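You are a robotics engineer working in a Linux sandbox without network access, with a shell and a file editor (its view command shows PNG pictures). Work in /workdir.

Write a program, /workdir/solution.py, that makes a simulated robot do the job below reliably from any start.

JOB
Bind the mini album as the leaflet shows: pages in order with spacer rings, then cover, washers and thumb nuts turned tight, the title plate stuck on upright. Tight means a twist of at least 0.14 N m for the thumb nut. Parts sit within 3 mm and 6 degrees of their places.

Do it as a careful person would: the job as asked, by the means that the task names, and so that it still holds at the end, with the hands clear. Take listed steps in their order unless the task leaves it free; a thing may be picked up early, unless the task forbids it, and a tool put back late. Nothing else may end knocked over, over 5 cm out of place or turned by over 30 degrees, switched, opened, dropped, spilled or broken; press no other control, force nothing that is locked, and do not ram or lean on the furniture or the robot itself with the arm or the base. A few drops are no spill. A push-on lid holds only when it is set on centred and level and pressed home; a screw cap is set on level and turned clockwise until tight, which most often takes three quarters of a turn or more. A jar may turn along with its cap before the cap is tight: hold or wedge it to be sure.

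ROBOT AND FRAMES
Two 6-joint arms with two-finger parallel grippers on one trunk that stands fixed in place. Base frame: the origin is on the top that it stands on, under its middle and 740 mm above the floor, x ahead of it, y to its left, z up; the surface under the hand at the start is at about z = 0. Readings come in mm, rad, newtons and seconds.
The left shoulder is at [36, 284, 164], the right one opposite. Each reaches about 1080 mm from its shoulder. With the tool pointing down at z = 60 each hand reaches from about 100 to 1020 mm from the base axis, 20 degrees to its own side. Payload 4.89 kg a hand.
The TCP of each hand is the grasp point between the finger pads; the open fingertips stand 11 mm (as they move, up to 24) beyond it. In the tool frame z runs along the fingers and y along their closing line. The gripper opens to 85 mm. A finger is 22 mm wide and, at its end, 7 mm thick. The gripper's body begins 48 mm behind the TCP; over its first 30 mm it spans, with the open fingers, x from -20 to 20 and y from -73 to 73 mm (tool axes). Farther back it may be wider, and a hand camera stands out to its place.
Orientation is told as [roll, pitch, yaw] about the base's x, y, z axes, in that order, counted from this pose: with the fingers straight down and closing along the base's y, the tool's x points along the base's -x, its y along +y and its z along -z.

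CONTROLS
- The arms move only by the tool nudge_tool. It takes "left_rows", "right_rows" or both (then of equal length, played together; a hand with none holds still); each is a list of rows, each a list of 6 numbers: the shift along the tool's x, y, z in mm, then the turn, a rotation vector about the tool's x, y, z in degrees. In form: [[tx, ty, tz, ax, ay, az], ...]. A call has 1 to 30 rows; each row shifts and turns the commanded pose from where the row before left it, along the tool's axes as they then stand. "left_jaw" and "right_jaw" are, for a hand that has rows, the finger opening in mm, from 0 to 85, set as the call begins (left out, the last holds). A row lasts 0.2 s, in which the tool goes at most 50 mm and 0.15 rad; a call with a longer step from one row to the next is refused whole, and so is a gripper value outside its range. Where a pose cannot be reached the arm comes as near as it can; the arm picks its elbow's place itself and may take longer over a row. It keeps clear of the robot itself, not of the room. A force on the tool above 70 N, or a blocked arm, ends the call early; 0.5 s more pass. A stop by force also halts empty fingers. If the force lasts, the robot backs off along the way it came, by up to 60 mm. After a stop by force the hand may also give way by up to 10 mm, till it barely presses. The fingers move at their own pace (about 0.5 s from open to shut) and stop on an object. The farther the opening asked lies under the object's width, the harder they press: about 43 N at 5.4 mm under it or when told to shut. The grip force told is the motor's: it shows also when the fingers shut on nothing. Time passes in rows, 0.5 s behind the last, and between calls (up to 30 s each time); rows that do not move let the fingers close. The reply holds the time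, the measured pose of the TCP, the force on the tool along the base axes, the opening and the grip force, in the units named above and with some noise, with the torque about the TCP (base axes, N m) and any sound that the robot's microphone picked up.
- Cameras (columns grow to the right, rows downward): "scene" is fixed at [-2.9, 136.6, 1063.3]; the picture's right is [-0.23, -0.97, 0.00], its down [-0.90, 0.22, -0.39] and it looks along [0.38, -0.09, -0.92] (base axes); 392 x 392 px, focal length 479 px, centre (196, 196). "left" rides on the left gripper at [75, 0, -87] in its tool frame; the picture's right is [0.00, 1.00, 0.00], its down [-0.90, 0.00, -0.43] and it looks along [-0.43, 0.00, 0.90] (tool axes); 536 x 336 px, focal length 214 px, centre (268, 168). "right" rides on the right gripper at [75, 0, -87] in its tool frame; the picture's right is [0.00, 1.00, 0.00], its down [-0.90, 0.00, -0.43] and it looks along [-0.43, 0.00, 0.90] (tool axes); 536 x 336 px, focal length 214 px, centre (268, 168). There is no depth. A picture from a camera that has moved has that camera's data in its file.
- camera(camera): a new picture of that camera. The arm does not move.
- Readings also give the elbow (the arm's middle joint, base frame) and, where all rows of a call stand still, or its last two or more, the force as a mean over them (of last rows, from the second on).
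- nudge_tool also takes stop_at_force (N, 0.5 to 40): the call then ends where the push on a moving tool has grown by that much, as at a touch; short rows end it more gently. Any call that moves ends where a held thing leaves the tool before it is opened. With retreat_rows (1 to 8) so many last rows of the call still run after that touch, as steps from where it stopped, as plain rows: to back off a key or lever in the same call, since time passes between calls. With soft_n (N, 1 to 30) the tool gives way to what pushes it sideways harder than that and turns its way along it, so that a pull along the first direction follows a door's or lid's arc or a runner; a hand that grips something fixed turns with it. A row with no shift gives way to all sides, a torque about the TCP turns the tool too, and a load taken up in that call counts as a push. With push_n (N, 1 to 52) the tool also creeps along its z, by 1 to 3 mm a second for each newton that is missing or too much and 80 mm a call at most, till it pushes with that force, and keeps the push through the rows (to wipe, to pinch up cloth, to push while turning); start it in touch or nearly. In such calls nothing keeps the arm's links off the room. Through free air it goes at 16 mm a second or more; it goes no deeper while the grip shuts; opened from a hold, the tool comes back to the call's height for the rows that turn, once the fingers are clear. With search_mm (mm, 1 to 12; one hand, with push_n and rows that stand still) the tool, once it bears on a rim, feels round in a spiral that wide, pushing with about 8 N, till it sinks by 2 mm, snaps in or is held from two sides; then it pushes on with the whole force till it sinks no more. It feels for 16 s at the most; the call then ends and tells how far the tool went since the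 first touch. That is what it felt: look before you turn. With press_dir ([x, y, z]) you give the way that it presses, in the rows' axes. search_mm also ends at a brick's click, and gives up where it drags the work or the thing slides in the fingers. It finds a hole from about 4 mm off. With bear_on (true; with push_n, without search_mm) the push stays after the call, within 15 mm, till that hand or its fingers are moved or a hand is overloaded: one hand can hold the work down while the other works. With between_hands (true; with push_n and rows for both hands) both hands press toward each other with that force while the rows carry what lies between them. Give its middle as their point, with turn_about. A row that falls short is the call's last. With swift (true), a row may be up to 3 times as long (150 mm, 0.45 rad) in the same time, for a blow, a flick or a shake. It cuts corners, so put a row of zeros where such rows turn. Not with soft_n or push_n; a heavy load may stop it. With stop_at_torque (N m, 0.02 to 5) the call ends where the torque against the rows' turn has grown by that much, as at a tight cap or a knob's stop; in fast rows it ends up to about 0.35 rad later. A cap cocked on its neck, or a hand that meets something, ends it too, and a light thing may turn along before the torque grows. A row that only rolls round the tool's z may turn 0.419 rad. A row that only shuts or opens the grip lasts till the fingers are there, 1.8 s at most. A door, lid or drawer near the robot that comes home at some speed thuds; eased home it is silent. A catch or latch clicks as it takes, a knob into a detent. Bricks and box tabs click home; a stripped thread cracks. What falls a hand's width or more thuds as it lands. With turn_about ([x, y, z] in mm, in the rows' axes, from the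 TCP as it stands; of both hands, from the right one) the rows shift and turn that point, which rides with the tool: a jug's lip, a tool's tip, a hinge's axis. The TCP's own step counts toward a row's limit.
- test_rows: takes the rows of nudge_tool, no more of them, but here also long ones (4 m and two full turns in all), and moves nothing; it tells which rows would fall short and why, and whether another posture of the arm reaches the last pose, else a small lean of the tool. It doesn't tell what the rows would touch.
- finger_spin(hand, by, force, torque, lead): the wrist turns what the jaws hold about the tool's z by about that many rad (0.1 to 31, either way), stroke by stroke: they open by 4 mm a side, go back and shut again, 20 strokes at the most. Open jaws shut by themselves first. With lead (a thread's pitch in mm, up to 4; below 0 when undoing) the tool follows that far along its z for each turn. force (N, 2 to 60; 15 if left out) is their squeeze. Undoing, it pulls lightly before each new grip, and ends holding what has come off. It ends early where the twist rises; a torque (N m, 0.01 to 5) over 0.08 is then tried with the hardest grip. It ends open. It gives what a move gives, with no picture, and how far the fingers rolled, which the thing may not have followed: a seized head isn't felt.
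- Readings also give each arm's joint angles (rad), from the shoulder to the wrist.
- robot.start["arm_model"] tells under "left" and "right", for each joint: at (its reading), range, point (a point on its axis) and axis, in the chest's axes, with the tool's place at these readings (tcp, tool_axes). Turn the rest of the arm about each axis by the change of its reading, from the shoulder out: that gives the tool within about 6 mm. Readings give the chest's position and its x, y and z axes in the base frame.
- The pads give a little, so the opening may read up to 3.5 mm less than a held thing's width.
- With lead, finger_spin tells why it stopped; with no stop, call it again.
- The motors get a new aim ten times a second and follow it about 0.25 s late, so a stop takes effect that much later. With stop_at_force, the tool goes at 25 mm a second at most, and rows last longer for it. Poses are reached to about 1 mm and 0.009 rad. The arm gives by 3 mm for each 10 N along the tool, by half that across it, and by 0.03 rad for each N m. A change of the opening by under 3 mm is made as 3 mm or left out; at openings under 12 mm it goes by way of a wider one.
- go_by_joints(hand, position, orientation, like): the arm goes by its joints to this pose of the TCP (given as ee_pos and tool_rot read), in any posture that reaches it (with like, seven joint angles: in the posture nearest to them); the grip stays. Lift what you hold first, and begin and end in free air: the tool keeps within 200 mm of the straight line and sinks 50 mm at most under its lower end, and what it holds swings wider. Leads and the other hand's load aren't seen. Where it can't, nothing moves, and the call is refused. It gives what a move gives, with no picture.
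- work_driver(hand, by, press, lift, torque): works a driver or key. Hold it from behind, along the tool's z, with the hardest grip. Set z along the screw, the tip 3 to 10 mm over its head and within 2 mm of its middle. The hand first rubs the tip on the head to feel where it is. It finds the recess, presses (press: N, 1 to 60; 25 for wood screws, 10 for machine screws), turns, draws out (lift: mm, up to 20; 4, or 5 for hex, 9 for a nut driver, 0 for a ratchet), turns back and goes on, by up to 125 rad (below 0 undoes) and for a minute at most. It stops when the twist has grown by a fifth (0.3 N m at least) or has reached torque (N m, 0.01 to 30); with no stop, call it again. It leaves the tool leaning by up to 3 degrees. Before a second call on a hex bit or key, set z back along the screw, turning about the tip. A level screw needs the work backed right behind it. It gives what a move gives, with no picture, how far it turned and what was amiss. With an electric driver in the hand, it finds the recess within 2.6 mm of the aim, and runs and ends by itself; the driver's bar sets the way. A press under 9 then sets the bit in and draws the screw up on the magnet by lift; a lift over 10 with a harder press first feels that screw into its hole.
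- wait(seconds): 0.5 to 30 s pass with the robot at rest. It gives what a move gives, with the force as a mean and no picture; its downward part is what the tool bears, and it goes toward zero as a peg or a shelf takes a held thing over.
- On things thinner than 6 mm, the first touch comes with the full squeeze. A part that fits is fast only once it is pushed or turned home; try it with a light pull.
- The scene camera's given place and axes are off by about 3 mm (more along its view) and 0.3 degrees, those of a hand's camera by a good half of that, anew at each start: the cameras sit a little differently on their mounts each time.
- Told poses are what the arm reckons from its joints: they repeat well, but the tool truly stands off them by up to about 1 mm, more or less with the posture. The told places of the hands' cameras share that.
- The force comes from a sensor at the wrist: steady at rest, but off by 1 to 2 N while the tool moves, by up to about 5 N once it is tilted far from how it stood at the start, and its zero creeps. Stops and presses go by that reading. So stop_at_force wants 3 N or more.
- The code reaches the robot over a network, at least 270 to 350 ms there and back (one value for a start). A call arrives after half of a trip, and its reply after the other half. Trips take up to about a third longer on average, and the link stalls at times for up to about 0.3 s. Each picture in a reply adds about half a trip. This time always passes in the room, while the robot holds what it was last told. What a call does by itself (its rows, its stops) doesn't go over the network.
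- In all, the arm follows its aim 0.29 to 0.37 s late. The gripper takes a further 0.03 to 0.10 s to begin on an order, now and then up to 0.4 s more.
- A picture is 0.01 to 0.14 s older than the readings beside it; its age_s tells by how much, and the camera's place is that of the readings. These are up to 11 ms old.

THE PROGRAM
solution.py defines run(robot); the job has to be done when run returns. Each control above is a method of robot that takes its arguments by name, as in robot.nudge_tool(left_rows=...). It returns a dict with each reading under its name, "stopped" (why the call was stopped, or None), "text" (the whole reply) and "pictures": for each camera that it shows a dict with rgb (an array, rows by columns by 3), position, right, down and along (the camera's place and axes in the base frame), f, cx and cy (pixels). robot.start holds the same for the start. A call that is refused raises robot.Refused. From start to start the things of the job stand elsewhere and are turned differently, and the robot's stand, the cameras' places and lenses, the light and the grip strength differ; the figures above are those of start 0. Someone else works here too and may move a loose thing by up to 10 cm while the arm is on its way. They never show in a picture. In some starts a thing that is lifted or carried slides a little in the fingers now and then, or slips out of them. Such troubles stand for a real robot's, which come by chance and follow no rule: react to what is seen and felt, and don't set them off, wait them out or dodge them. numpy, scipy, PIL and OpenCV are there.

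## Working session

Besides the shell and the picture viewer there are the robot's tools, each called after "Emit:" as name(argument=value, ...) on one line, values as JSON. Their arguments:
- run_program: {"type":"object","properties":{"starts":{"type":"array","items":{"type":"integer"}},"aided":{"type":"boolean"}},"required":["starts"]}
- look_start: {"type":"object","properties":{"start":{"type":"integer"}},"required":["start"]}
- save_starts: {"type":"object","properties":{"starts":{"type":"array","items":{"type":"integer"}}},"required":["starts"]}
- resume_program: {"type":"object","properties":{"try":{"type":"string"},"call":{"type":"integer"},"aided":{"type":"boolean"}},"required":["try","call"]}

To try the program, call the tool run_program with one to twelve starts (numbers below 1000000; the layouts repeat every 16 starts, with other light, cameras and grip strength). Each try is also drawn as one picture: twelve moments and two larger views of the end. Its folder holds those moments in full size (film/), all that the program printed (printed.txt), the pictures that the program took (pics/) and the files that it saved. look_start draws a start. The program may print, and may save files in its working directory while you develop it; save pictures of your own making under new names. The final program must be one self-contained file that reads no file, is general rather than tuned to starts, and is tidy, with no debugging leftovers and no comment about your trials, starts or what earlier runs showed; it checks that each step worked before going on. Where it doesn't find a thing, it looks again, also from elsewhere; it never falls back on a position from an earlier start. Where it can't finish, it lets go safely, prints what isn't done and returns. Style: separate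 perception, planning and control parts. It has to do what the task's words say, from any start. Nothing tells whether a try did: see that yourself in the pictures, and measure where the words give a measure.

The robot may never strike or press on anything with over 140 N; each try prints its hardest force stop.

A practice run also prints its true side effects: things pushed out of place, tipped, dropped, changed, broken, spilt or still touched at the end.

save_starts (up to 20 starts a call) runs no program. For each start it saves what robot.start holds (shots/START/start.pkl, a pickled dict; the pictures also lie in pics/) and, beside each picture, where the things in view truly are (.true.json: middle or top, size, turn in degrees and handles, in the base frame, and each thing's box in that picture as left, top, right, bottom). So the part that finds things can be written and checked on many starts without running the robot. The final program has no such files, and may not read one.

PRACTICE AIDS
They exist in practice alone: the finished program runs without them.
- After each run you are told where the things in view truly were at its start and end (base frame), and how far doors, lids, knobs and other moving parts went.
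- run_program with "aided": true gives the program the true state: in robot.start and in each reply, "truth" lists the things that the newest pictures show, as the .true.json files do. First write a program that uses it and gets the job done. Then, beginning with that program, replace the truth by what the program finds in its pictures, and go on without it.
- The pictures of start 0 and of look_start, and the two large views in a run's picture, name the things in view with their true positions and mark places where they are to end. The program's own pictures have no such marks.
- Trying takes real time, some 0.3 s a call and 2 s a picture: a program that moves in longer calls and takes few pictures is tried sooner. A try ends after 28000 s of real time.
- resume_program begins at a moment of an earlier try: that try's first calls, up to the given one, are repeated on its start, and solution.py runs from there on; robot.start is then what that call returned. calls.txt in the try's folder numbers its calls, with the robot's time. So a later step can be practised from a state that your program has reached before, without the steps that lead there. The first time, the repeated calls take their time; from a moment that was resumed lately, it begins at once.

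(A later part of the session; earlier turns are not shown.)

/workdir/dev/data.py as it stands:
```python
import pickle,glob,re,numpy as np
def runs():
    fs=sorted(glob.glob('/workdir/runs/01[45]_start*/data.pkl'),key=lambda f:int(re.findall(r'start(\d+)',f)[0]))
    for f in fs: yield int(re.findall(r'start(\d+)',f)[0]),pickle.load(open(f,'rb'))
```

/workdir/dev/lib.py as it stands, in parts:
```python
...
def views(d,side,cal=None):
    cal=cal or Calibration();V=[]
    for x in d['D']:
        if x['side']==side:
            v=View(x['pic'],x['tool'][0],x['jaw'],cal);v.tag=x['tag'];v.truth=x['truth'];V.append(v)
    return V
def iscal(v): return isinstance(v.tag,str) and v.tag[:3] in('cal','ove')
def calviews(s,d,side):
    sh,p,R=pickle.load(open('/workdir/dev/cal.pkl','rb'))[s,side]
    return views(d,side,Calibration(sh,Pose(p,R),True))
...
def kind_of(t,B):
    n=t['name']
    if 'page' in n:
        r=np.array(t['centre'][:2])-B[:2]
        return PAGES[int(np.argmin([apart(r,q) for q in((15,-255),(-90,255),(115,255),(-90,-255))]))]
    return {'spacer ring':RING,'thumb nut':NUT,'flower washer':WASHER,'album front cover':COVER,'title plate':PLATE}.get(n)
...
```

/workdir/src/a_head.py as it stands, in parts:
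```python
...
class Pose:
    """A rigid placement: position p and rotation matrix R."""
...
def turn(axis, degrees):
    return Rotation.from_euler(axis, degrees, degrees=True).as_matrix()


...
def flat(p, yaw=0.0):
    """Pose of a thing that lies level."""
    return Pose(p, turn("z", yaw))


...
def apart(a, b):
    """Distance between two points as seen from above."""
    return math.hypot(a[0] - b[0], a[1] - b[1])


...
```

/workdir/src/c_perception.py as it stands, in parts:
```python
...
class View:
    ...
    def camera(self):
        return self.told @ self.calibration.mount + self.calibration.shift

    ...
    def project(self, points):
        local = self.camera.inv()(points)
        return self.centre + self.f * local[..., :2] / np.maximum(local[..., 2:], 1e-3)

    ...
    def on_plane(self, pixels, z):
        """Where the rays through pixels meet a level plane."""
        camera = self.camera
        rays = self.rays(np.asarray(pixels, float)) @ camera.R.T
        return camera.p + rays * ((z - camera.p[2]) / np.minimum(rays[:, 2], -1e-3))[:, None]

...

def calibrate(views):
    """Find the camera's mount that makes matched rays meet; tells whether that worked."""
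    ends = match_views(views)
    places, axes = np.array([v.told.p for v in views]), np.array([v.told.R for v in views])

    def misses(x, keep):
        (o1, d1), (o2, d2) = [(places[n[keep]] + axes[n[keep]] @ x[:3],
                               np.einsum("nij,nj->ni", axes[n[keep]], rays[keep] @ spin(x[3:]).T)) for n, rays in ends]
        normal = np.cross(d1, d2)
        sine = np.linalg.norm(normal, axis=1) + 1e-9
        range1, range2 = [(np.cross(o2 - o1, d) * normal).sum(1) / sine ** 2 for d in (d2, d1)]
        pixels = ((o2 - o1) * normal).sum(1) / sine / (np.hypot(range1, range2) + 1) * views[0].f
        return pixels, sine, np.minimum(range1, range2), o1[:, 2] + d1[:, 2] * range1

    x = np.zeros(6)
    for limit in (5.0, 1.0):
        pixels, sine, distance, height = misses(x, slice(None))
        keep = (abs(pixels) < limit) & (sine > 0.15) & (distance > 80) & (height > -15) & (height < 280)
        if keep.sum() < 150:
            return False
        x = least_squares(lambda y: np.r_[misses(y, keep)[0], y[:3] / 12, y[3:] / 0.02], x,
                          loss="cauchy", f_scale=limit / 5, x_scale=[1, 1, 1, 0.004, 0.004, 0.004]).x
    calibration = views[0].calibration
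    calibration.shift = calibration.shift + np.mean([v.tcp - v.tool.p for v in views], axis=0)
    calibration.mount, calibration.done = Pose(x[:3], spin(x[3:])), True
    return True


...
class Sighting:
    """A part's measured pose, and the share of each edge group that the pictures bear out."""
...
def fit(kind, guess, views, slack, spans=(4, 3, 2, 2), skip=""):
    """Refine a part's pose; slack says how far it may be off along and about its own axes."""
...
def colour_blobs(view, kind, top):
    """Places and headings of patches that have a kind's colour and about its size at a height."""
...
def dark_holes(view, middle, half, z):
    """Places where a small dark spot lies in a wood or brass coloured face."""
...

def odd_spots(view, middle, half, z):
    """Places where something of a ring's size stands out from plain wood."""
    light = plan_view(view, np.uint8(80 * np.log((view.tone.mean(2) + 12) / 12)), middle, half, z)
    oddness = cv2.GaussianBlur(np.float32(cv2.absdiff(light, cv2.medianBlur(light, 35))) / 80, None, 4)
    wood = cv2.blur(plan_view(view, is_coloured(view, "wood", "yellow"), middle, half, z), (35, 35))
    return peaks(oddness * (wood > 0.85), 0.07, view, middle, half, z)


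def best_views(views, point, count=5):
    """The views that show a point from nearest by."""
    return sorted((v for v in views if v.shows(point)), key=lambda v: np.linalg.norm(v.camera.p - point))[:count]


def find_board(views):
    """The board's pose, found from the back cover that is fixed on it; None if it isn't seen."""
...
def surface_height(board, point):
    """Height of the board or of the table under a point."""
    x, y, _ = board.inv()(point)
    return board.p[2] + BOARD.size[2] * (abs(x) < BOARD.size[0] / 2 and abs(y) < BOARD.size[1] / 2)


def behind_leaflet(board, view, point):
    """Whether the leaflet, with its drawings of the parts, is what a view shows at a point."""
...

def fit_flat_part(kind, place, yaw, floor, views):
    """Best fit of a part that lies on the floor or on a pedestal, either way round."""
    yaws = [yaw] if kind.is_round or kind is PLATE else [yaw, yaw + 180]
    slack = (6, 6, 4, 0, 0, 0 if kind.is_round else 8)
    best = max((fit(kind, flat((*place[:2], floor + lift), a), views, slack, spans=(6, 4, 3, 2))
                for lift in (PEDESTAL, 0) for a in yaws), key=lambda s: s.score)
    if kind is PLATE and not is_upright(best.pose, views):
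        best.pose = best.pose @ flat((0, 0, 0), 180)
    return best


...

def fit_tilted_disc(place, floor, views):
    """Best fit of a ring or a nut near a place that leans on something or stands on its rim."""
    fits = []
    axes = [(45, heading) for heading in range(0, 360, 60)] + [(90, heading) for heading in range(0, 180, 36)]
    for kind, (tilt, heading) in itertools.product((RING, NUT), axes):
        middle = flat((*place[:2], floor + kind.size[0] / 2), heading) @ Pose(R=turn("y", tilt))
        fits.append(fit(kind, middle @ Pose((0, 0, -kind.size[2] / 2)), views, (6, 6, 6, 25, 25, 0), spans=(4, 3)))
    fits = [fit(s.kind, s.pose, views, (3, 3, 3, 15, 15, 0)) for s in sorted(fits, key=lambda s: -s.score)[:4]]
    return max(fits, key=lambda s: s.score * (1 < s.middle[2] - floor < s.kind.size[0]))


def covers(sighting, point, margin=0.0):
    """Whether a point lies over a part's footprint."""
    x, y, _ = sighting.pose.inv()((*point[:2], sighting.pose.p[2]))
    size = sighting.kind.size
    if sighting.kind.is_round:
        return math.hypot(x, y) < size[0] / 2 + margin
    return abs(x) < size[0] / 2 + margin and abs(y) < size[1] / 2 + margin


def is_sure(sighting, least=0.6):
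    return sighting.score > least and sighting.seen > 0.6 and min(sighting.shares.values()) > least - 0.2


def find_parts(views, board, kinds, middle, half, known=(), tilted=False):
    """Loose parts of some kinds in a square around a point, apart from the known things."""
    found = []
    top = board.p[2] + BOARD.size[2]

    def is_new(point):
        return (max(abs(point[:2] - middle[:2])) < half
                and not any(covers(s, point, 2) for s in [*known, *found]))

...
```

View /workdir/view/t1.png

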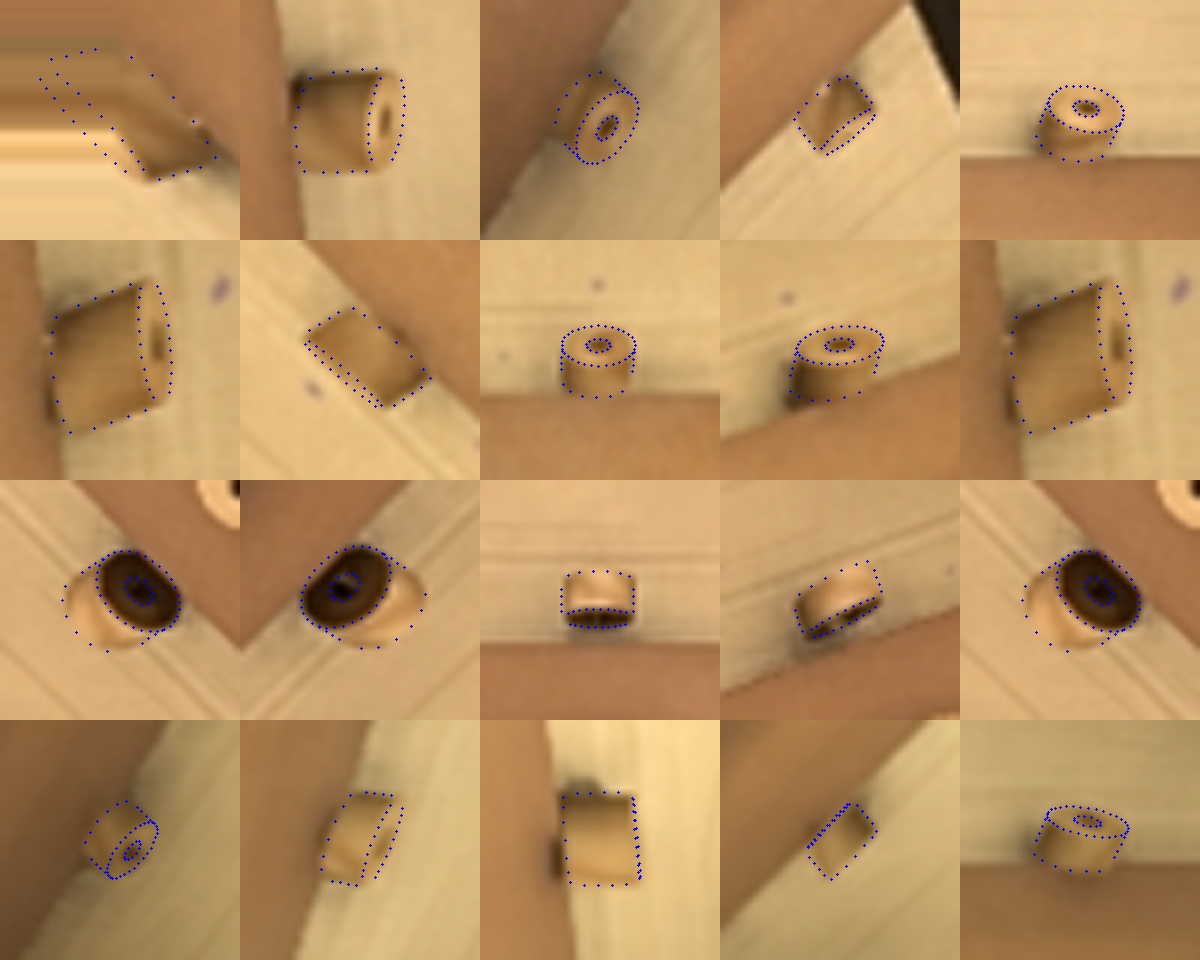

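```bash
cd /workdir; cat > dev/t2.py <<'E'
exec(open('dev/lib.py').read())
for s,d in runs():
    if s not in (5,6,9,15): continue
    raw=views(d,'left');b0=find_board(raw[:1])
    V=[v for v in calviews(s,d,'left') if iscal(v)]
    b=fit(BOARD,b0,V,(10,10,1,0,0,3)).pose
    known=[Sighting(BACK,b@BACK_ON_BOARD)];known+=find_parts(V,b,LOOSE_KINDS,b.p,450,known)
    T={(x['name'],tuple(x['centre'])):x for v in V for x in v.truth if kind_of(x,d['B']) and x['tilt']>5}
    c=np.array(list(T.values())[0]['centre'],float)
    for nm,det,h in(('hole',dark_holes,11),('odd',odd_spots,8)):
        sp=[(i,v.on_plane([v.project(p)],surface_height(b,p)+h)[0]) for i,v in enumerate(V) for p in det(v,b.p,470,8+h-4) if not behind_leaflet(b,v,p)]
        sp=[(i,p) for i,p in sp if not any(covers(k,p,2) for k in known)]
        P=np.array([p for i,p in sp]);I=np.array([i for i,p in sp])
        close=np.linalg.norm(P[:,None,:2]-P[:,:2],axis=2)<6
        tried=[]
        for near in sorted(close,key=lambda r:-r.sum()):
            pl=P[near].mean(0)
            if all(apart(pl,q)>6 for q,_ in tried): tried.append((pl,near.sum()))
        print(s,nm,len(P),len(tried),[(k,int(n)) for k,(q,n) in enumerate(tried) if apart(q,c)<8],[(tuple(map(int,(q-b.p)[:2])),int(n)) for q,n in tried[:14]])
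E
python dev/t2.py
```

```text
5 hole 169 84 [(16, 3)] [((-40, 89), 8), ((177, -21), 7), ((-36, 199), 6), ((176, 64), 6), ((-6, 122), 5), ((173, -40), 5), ((171, -121), 4), ((171, 123), 4), ((175, 144), 4), ((-137, -210), 4), ((68, -378), 4), ((-46, -456), 3), ((21, -412), 3), ((47, -377), 3)]
5 odd 681 346 [(120, 2)] [((-39, 55), 8), ((-26, -30), 8), ((0, -184), 7), ((28, -73), 7), ((-38, 28), 7), ((36, 69), 7), ((-60, 190), 7), ((99, -105), 7), ((41, -186), 6), ((98, 173), 6), ((-42, 249), 6), ((-58, -187), 6), ((-25, 35), 6), ((-11, -320), 6)]
6 hole 189 103 [(10, 4)] [((176, 64), 7), ((178, -20), 7), ((61, -64), 7), ((32, 75), 6), ((64, -376), 5), ((-22, 163), 5), ((172, -121), 4), ((171, 122), 4), ((175, 145), 4), ((77, -383), 4), ((-173, 48), 4), ((-20, -398), 4), ((-143, -229), 4), ((-57, 0), 4)]
6 odd 686 342 [(58, 4)] [((-80, -177), 8), ((-36, 118), 8), ((52, 48), 7), ((-39, 55), 7), ((-59, -187), 7), ((-23, 49), 7), ((99, 173), 7), ((-43, 252), 7), ((39, -184), 6), ((-2, -184), 6), ((28, -71), 6), ((-38, 28), 6), ((-59, 190), 6), ((-25, 319), 6)]
9 hole 195 114 [(24, 2), (25, 2)] [((178, -22), 7), ((-27, -126), 7), ((171, -40), 6), ((176, 63), 6), ((171, 122), 5), ((-95, 156), 5), ((65, -377), 4), ((28, -130), 4), ((171, -121), 4), ((-4, 191), 4), ((212, 283), 4), ((22, -412), 3), ((-26, -402), 3), ((46, -377), 3)]
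9 odd 719 382 [(42, 4)] [((-39, 54), 8), ((-1, -184), 7), ((24, -115), 7), ((35, 70), 7), ((120, 193), 7), ((100, -104), 7), ((-36, 119), 7), ((-61, 189), 7), ((-26, -31), 7), ((-58, -188), 6), ((41, -185), 6), ((-38, 28), 6), ((-24, 36), 6), ((53, 49), 6)]
15 hole 162 90 [(30, 2)] [((178, -22), 7), ((21, 76), 5), ((-35, 232), 5), ((-7, -106), 5), ((176, 64), 5), ((171, -121), 4), ((172, 41), 4), ((171, 122), 4), ((175, 144), 4), ((-134, 117), 4), ((22, -412), 3), ((-4, 141), 3), ((-36, -406), 3), ((46, -374), 3)]
15 odd 658 317 [(73, 3), (256, 1)] [((-79, 182), 9), ((-39, 54), 8), ((52, 49), 8), ((-36, 118), 7), ((-59, 190), 7), ((-25, -9), 7), ((-46, 217), 7), ((41, -186), 6), ((1, -183), 6), ((24, -116), 6), ((29, -71), 6), ((-26, -29), 6), ((-93, 18), 6), ((-38, 27), 6)]
```

```bash
cd /workdir; cat > dev/t2.py <<'E'
exec(open('dev/lib.py').read())
def cross_rays(o1,d1,o2,d2):
    normal=np.cross(d1,d2);sine=np.linalg.norm(normal,axis=1)+1e-9
    r1,r2=[(np.cross(o2-o1,d)*normal).sum(1)/sine**2 for d in (d2,d1)]
    return ((o2-o1)*normal).sum(1)/sine,sine,r1,r2
for s,d in runs():
    if s not in (5,6,9,15): continue
    raw=views(d,'left');b0=find_board(raw[:1])
    V=[v for v in calviews(s,d,'left') if iscal(v)]
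    b=fit(BOARD,b0,V,(10,10,1,0,0,3)).pose
    known=[Sighting(BACK,b@BACK_ON_BOARD)];known+=find_parts(V,b,LOOSE_KINDS,b.p,450,known)
    T={(x['name'],tuple(x['centre'])):x for v in V for x in v.truth if kind_of(x,d['B']) and x['tilt']>5}
    c=np.array(list(T.values())[0]['centre'],float)
    for nm,dets,tol in(('hole',[dark_holes],1.5),('odd',[odd_spots],3),('both',[dark_holes,odd_spots],2.5)):
        sp=[(v.camera.p,p) for i,v in enumerate(V) for det in dets for p in det(v,b.p,470,12) if not behind_leaflet(b,v,p-(0,0,8)) and not any(covers(k,p,2) for k in known)]
        O,P=map(np.array,zip(*sp));D=(P-O)/np.linalg.norm(P-O,axis=1)[:,None]
        i,j=np.nonzero(np.triu(np.linalg.norm(P[:,None]-P,axis=2)<25,1))
        gap,sine,r1,r2=cross_rays(O[i],D[i],O[j],D[j]);M=O[i]+D[i]*r1[:,None]
        h=np.array([m[2]-surface_height(b,m) for m in M])
        P=M[(abs(gap)<tol)&(sine>0.15)&(h>4)&(h<17)]
        close=np.linalg.norm(P[:,None]-P,axis=2)<5
        tried=[]
        for near in sorted(close,key=lambda r:-r.sum()):
            pl=P[near].mean(0)
            if all(apart(pl,q)>6 for q,_ in tried): tried.append((pl,near.sum()))
        print(s,nm,len(P),len(tried),[(k,int(n),(q-c).round(1)) for k,(q,n) in enumerate(tried) if apart(q,c)<8],[(tuple(map(int,(q-b.p)[:3])),int(n)) for q,n in tried[:8]])
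E
python dev/t2.py
```

```text
5 hole 14 8 [(0, 4, array([ 4.1, -6.7, -3.8])), (1, 3, array([-1.1, -0.3,  4. ]))] [((-168, 127, 5), 4), ((-173, 133, 13), 3), ((68, -383, 5), 2), ((-15, -398, 9), 1), ((77, -381, 14), 1), ((127, 323, 13), 1), ((-260, -261, 4), 1), ((42, 55, 24), 1)]
5 odd 211 96 [(32, 2, array([ 4.2, -3.5, -4.8]))] [((-26, -31, 14), 8), ((128, -183, 18), 6), ((100, -105, 14), 6), ((40, -185, 17), 6), ((36, 70, 15), 6), ((-25, 36, 15), 6), ((-1, -184, 16), 5), ((28, -73, 13), 4)]
5 both 238 102 [(0, 17, array([ 4.4, -6.7, -3.2])), (19, 3, array([-1.1, -0.3,  4. ]))] [((-168, 127, 6), 17), ((127, 322, 13), 9), ((-26, -31, 14), 8), ((100, -105, 14), 6), ((40, -185, 17), 6), ((36, 70, 15), 6), ((-25, 36, 15), 6), ((-1, -184, 16), 4)]
6 hole 22 11 [(1, 6, array([ 2.1, -6.7, -3.7])), (4, 1, array([-2.4, -1.2,  4. ]))] [((168, 120, 13), 7), ((-169, 39, 6), 6), ((78, -385, 9), 1), ((61, -373, 12), 1), ((-173, 44, 13), 1), ((-283, -378, 7), 1), ((-176, 52, 4), 1), ((67, -382, 5), 1)]
6 odd 194 89 [] [((-23, 50, 13), 14), ((39, -184, 16), 11), ((-118, 319, 14), 6), ((-59, -187, 16), 5), ((-1, -184, 15), 5), ((29, -72, 13), 5), ((-80, -173, 22), 4), ((-39, 28, 14), 4)]
6 both 208 95 [(1, 13, array([ 2. , -6.9, -3.6])), (25, 2, array([-2.2, -0.5,  3.1]))] [((-23, 50, 13), 14), ((-169, 39, 6), 13), ((39, -184, 16), 8), ((168, 120, 13), 7), ((-59, -187, 16), 5), ((-1, -184, 15), 5), ((29, -72, 13), 5), ((-118, 319, 14), 5)]
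9 hole 11 9 [(0, 3, array([3.7, 0.7, 0.8])), (3, 1, array([-3.3, -5.5,  5.1])), (4, 1, array([ 4.9, -6.1, -1.3]))] [((-170, -5, 9), 3), ((66, -381, 6), 1), ((62, -370, 15), 1), ((-177, -11, 14), 1), ((-169, -12, 7), 1), ((43, 59, 17), 1), ((-175, -71, 4), 1), ((-160, -6, 17), 1)]
9 odd 207 83 [(21, 3, array([4.2, 0.2, 0. ]))] [((35, 70, 17), 11), ((0, -184, 15), 9), ((40, -185, 16), 6), ((-26, 18, 12), 6), ((102, -104, 15), 6), ((-51, -316, 18), 5), ((-25, 37, 14), 5), ((34, 321, 13), 5)]
9 both 229 89 [(0, 15, array([ 3.8,  0.2, -0.1])), (60, 1, array([-3.3, -5.5,  5.1]))] [((-170, -6, 8), 15), ((34, 70, 17), 10), ((0, -184, 15), 9), ((213, 286, 7), 7), ((40, -185, 16), 6), ((-26, 18, 12), 6), ((102, -104, 15), 6), ((45, 58, 18), 6)]
15 hole 5 4 [(0, 1, array([ 1.9, -7.2, -2.1])), (1, 1, array([-3.3, -0. ,  4. ]))] [((-167, 183, 6), 1), ((-172, 190, 12), 1), ((42, 57, 22), 1), ((61, -371, 15), 1)]
15 odd 204 79 [(15, 4, array([-0.1, -6.9, -1.1]))] [((41, -186, 16), 9), ((53, 48, 13), 8), ((-81, 181, 16), 8), ((-118, 320, 14), 7), ((101, -105, 15), 7), ((28, -73, 13), 6), ((1, -184, 15), 5), ((-26, -29, 15), 5)]
15 both 201 81 [(27, 2, array([-3.3, -0. ,  4. ]))] [((-167, 182, 8), 11), ((41, -187, 16), 8), ((52, 48, 13), 8), ((-81, 181, 16), 8), ((-26, -29, 15), 5), ((-37, 119, 15), 5), ((36, 267, 18), 5), ((-118, 320, 14), 5)]
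```

```bash
cd /workdir; python - <<'E'
import re
s=open('src/c_perception.py').read()
a=s.index('def odd_spots');b=s.index('def best_views')
s=s[:a]+s[b:]
s=s.replace('''def calibrate(views):''','''def crossing(o1, d1, o2, d2):
    """For pairs of rays: their gap, the sine of their angle, and how far along each they pass one another."""
    normal = np.cross(d1, d2)
    sine = np.linalg.norm(normal, axis=1) + 1e-9
    range1, range2 = [(np.cross(o2 - o1, d) * normal).sum(1) / sine ** 2 for d in (d2, d1)]
    return ((o2 - o1) * normal).sum(1) / sine, sine, range1, range2


def calibrate(views):''')
s=s.replace('''        normal = np.cross(d1, d2)
        sine = np.linalg.norm(normal, axis=1) + 1e-9
        range1, range2 = [(np.cross(o2 - o1, d) * normal).sum(1) / sine ** 2 for d in (d2, d1)]
        pixels = ((o2 - o1) * normal).sum(1) / sine / (np.hypot(range1, range2) + 1) * views[0].f
''','''        gap, sine, range1, range2 = crossing(o1, d1, o2, d2)
        pixels = gap / (np.hypot(range1, range2) + 1) * views[0].f
''')
a=s.index('def fit_tilted_disc');b=s.index('def covers')
s=s[:a]+'''def fit_tilted_disc(place, floor, views):
    """Best fit of a ring or a nut that leans on something or stands on its rim, with its hole at a place."""
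    axes = [(45, heading) for heading in range(0, 360, 60)] + [(90, heading) for heading in range(0, 360, 40)]
    fits = [fit(kind, flat(place, heading) @ Pose(R=turn("y", tilt)) @ Pose((0, 0, -kind.size[2])),
                views, (5, 5, 5, 25, 25, 0), spans=(4, 3)) for kind in (RING, NUT) for tilt, heading in axes]
    fits = [fit(s.kind, s.pose, views, (3, 3, 3, 15, 15, 0)) for s in sorted(fits, key=lambda s: -s.score)[:4]]
    return max(fits, key=lambda s: s.score * (1 < s.middle[2] - floor < s.kind.size[0]))


'''+s[b:]
a=s.index('def find_parts')
s=s[:a]+'''def clusters(points, reach=5.0):
    """Middles and sizes of the groups that points form, the largest first."""
    groups = []
    for near in sorted(np.linalg.norm(points[:, None] - points, axis=2) < reach, key=lambda row: -row.sum()):
        middle = points[near].mean(0)
        if all(np.linalg.norm(middle - other) > reach for other, _ in groups):
            groups.append((middle, near.sum()))
    return groups


def find_parts(views, board, kinds, middle, half, known=(), tilted=False):
    """Loose parts of some kinds in a square around a point, apart from the known things."""
    found = []
    top = board.p[2] + BOARD.size[2]

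    def witnesses(point):
        return best_views([v for v in views if not behind_leaflet(board, v, point)], point)

    def is_new(point):
        return max(abs(point[:2] - middle[:2])) < half and not any(covers(s, point, 2) for s in [*known, *found])

    def try_fit(fit_part, place, least):
        if is_new(place) and witnesses(place):
            sighting = fit_part(place, surface_height(board, place), witnesses(place))
            if is_sure(sighting, least) and is_new(sighting.middle):
                found.append(sighting)

    for kind, view in itertools.product([k for k in LOOSE_KINDS if k in kinds and k.colour], views):
        for place, yaw in colour_blobs(view, kind, top + PEDESTAL / 2 + kind.rise):
            if not behind_leaflet(board, view, place):
                try_fit(functools.partial(fit_flat_part, kind, yaw), place, 0.5)
    if RING not in kinds and NUT not in kinds:
        return found

    holes = [(view.camera.p, spot) for view in views for spot in dark_holes(view, middle, half + 20, top + 5)
             if is_new(spot) and not behind_leaflet(board, view, spot - (0, 0, top + 5))]
    eyes, spots = np.reshape(holes, (-1, 2, 3)).transpose(1, 0, 2)
    rays = (spots - eyes) / np.linalg.norm(spots - eyes, axis=1, keepdims=True)
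    heights = np.array([surface_height(board, spot) + 9 for spot in spots])
    for place, votes in clusters(eyes + rays * ((heights - eyes[:, 2]) / rays[:, 2])[:, None])[:80]:
        if len(witnesses(place)) <= 3 * votes:
            try_fit(fit_lying_disc, place, 0.6)
    if tilted:
        i, j = np.nonzero(np.triu(np.linalg.norm(spots[:, None] - spots, axis=2) < 25, 1))
        gap, sine, along, _ = crossing(eyes[i], rays[i], eyes[j], rays[j])
        for place, _ in clusters((eyes[i] + rays[i] * along[:, None])[(abs(gap) < 2) & (sine > 0.15)]):
            if 4 < place[2] - surface_height(board, place) < 18:
                try_fit(fit_tilted_disc, place, 0.6)
    return found
'''
s=s.replace('def fit_flat_part(kind, place, yaw, floor, views):','def fit_flat_part(kind, yaw, place, floor, views):')
open('src/c_perception.py','w').write(s)
E
time python dev/ev_survey.py 1
```

```text
1  12.6s rings 11 nuts 3 all 27 minscore 0.52
   EXTRA title plate [ 439.68 -270.73    1.28] tilt 0 0.52 seen 5.0
   EXTRA title plate [ 386.51 -254.78    1.08] tilt 0 0.53 seen 4.7
   EXTRA title plate [ 256.31 -275.14   -5.72] tilt 0 0.69 seen 3.9
   EXTRA title plate [321.65 440.1    0.58] tilt 0 0.59 seen 4.6
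   EXTRA title plate [354.83 439.85   0.8 ] tilt 0 0.61 seen 5.0
   EXTRA spacer ring [ 82.98 357.48   3.38] tilt 44 0.62 seen 2.5
   EXTRA thumb nut [ 331.52 -303.89    5.89] tilt 53 0.61 seen 2.5
   EXTRA spacer ring [125.22 392.52   7.67] tilt 50 0.62 seen 2.5
   EXTRA spacer ring [ 331.73 -328.64   11.63] tilt 53 0.66 seen 2.5
2  7.7s rings 8 nuts 2 all 18 minscore 0.81
3  8.7s rings 8 nuts 2 all 19 minscore 0.57
   EXTRA title plate [132.32  19.8    2.48] tilt 0 0.57 seen 3.8
5  11.5s rings 8 nuts 2 all 18 minscore 0.81
   spacer ring [132.0, 219.0, 8.0] tilt 34 got [132.6  219.31   6.95] tilt 34 yaw -180 0.89
6  7.8s rings 8 nuts 2 all 18 minscore 0.61
   spacer ring [183.0, 81.0, 8.0] tilt 40 got [185.21  80.63   5.16] tilt 63 yaw 178 0.61
7  5.6s rings 8 nuts 2 all 18 minscore 0.73
   EXTRA thumb nut [482.46  70.1    7.28] tilt 0 0.80 seen 6.2
9  9.5s rings 10 nuts 2 all 20 minscore 0.62
   spacer ring [131.0, 28.0, 8.0] tilt 90 got [131.06  27.51   7.91] tilt 87 yaw 0 0.73
   EXTRA spacer ring [ 383.35 -346.04    4.82] tilt 56 0.62 seen 4.7
   EXTRA spacer ring [ 359.52 -352.05   10.29] tilt 50 0.63 seen 3.8
10  9.0s rings 8 nuts 2 all 20 minscore 0.53
   EXTRA title plate [ 257.94 -276.14   -7.33] tilt 0 0.72 seen 3.8
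   EXTRA title plate [323.96 440.33   1.52] tilt 0 0.53 seen 4.8
11  7.4s rings 8 nuts 2 all 18 minscore 0.75
   EXTRA thumb nut [139.59 102.55   7.21] tilt 0 0.77 seen 5.8
12  8.5s rings 8 nuts 2 all 19 minscore 0.51
   EXTRA title plate [249.57 438.84   1.46] tilt 0 0.51 seen 4.3
13  9.0s rings 9 nuts 2 all 19 minscore 0.65
   EXTRA spacer ring [ 433.18 -399.77    0.9 ] tilt 52 0.65 seen 4.0
14  7.4s rings 8 nuts 2 all 18 minscore 0.72
15  11.1s rings 8 nuts 2 all 18 minscore 0.72
   spacer ring [185.0, 276.0, 8.0] tilt 47 got [184.72 275.94   7.97] tilt 48 yaw -149 0.72
18  14.9s rings 10 nuts 2 all 20 minscore 0.64
   EXTRA spacer ring [ 43.15 277.4    3.73] tilt 60 0.64 seen 2.5
   EXTRA spacer ring [  4.89 442.29   2.35] tilt 41 0.66 seen 1.7
real	1m11.781s
user	2m11.200s
sys	0m2.807s
```

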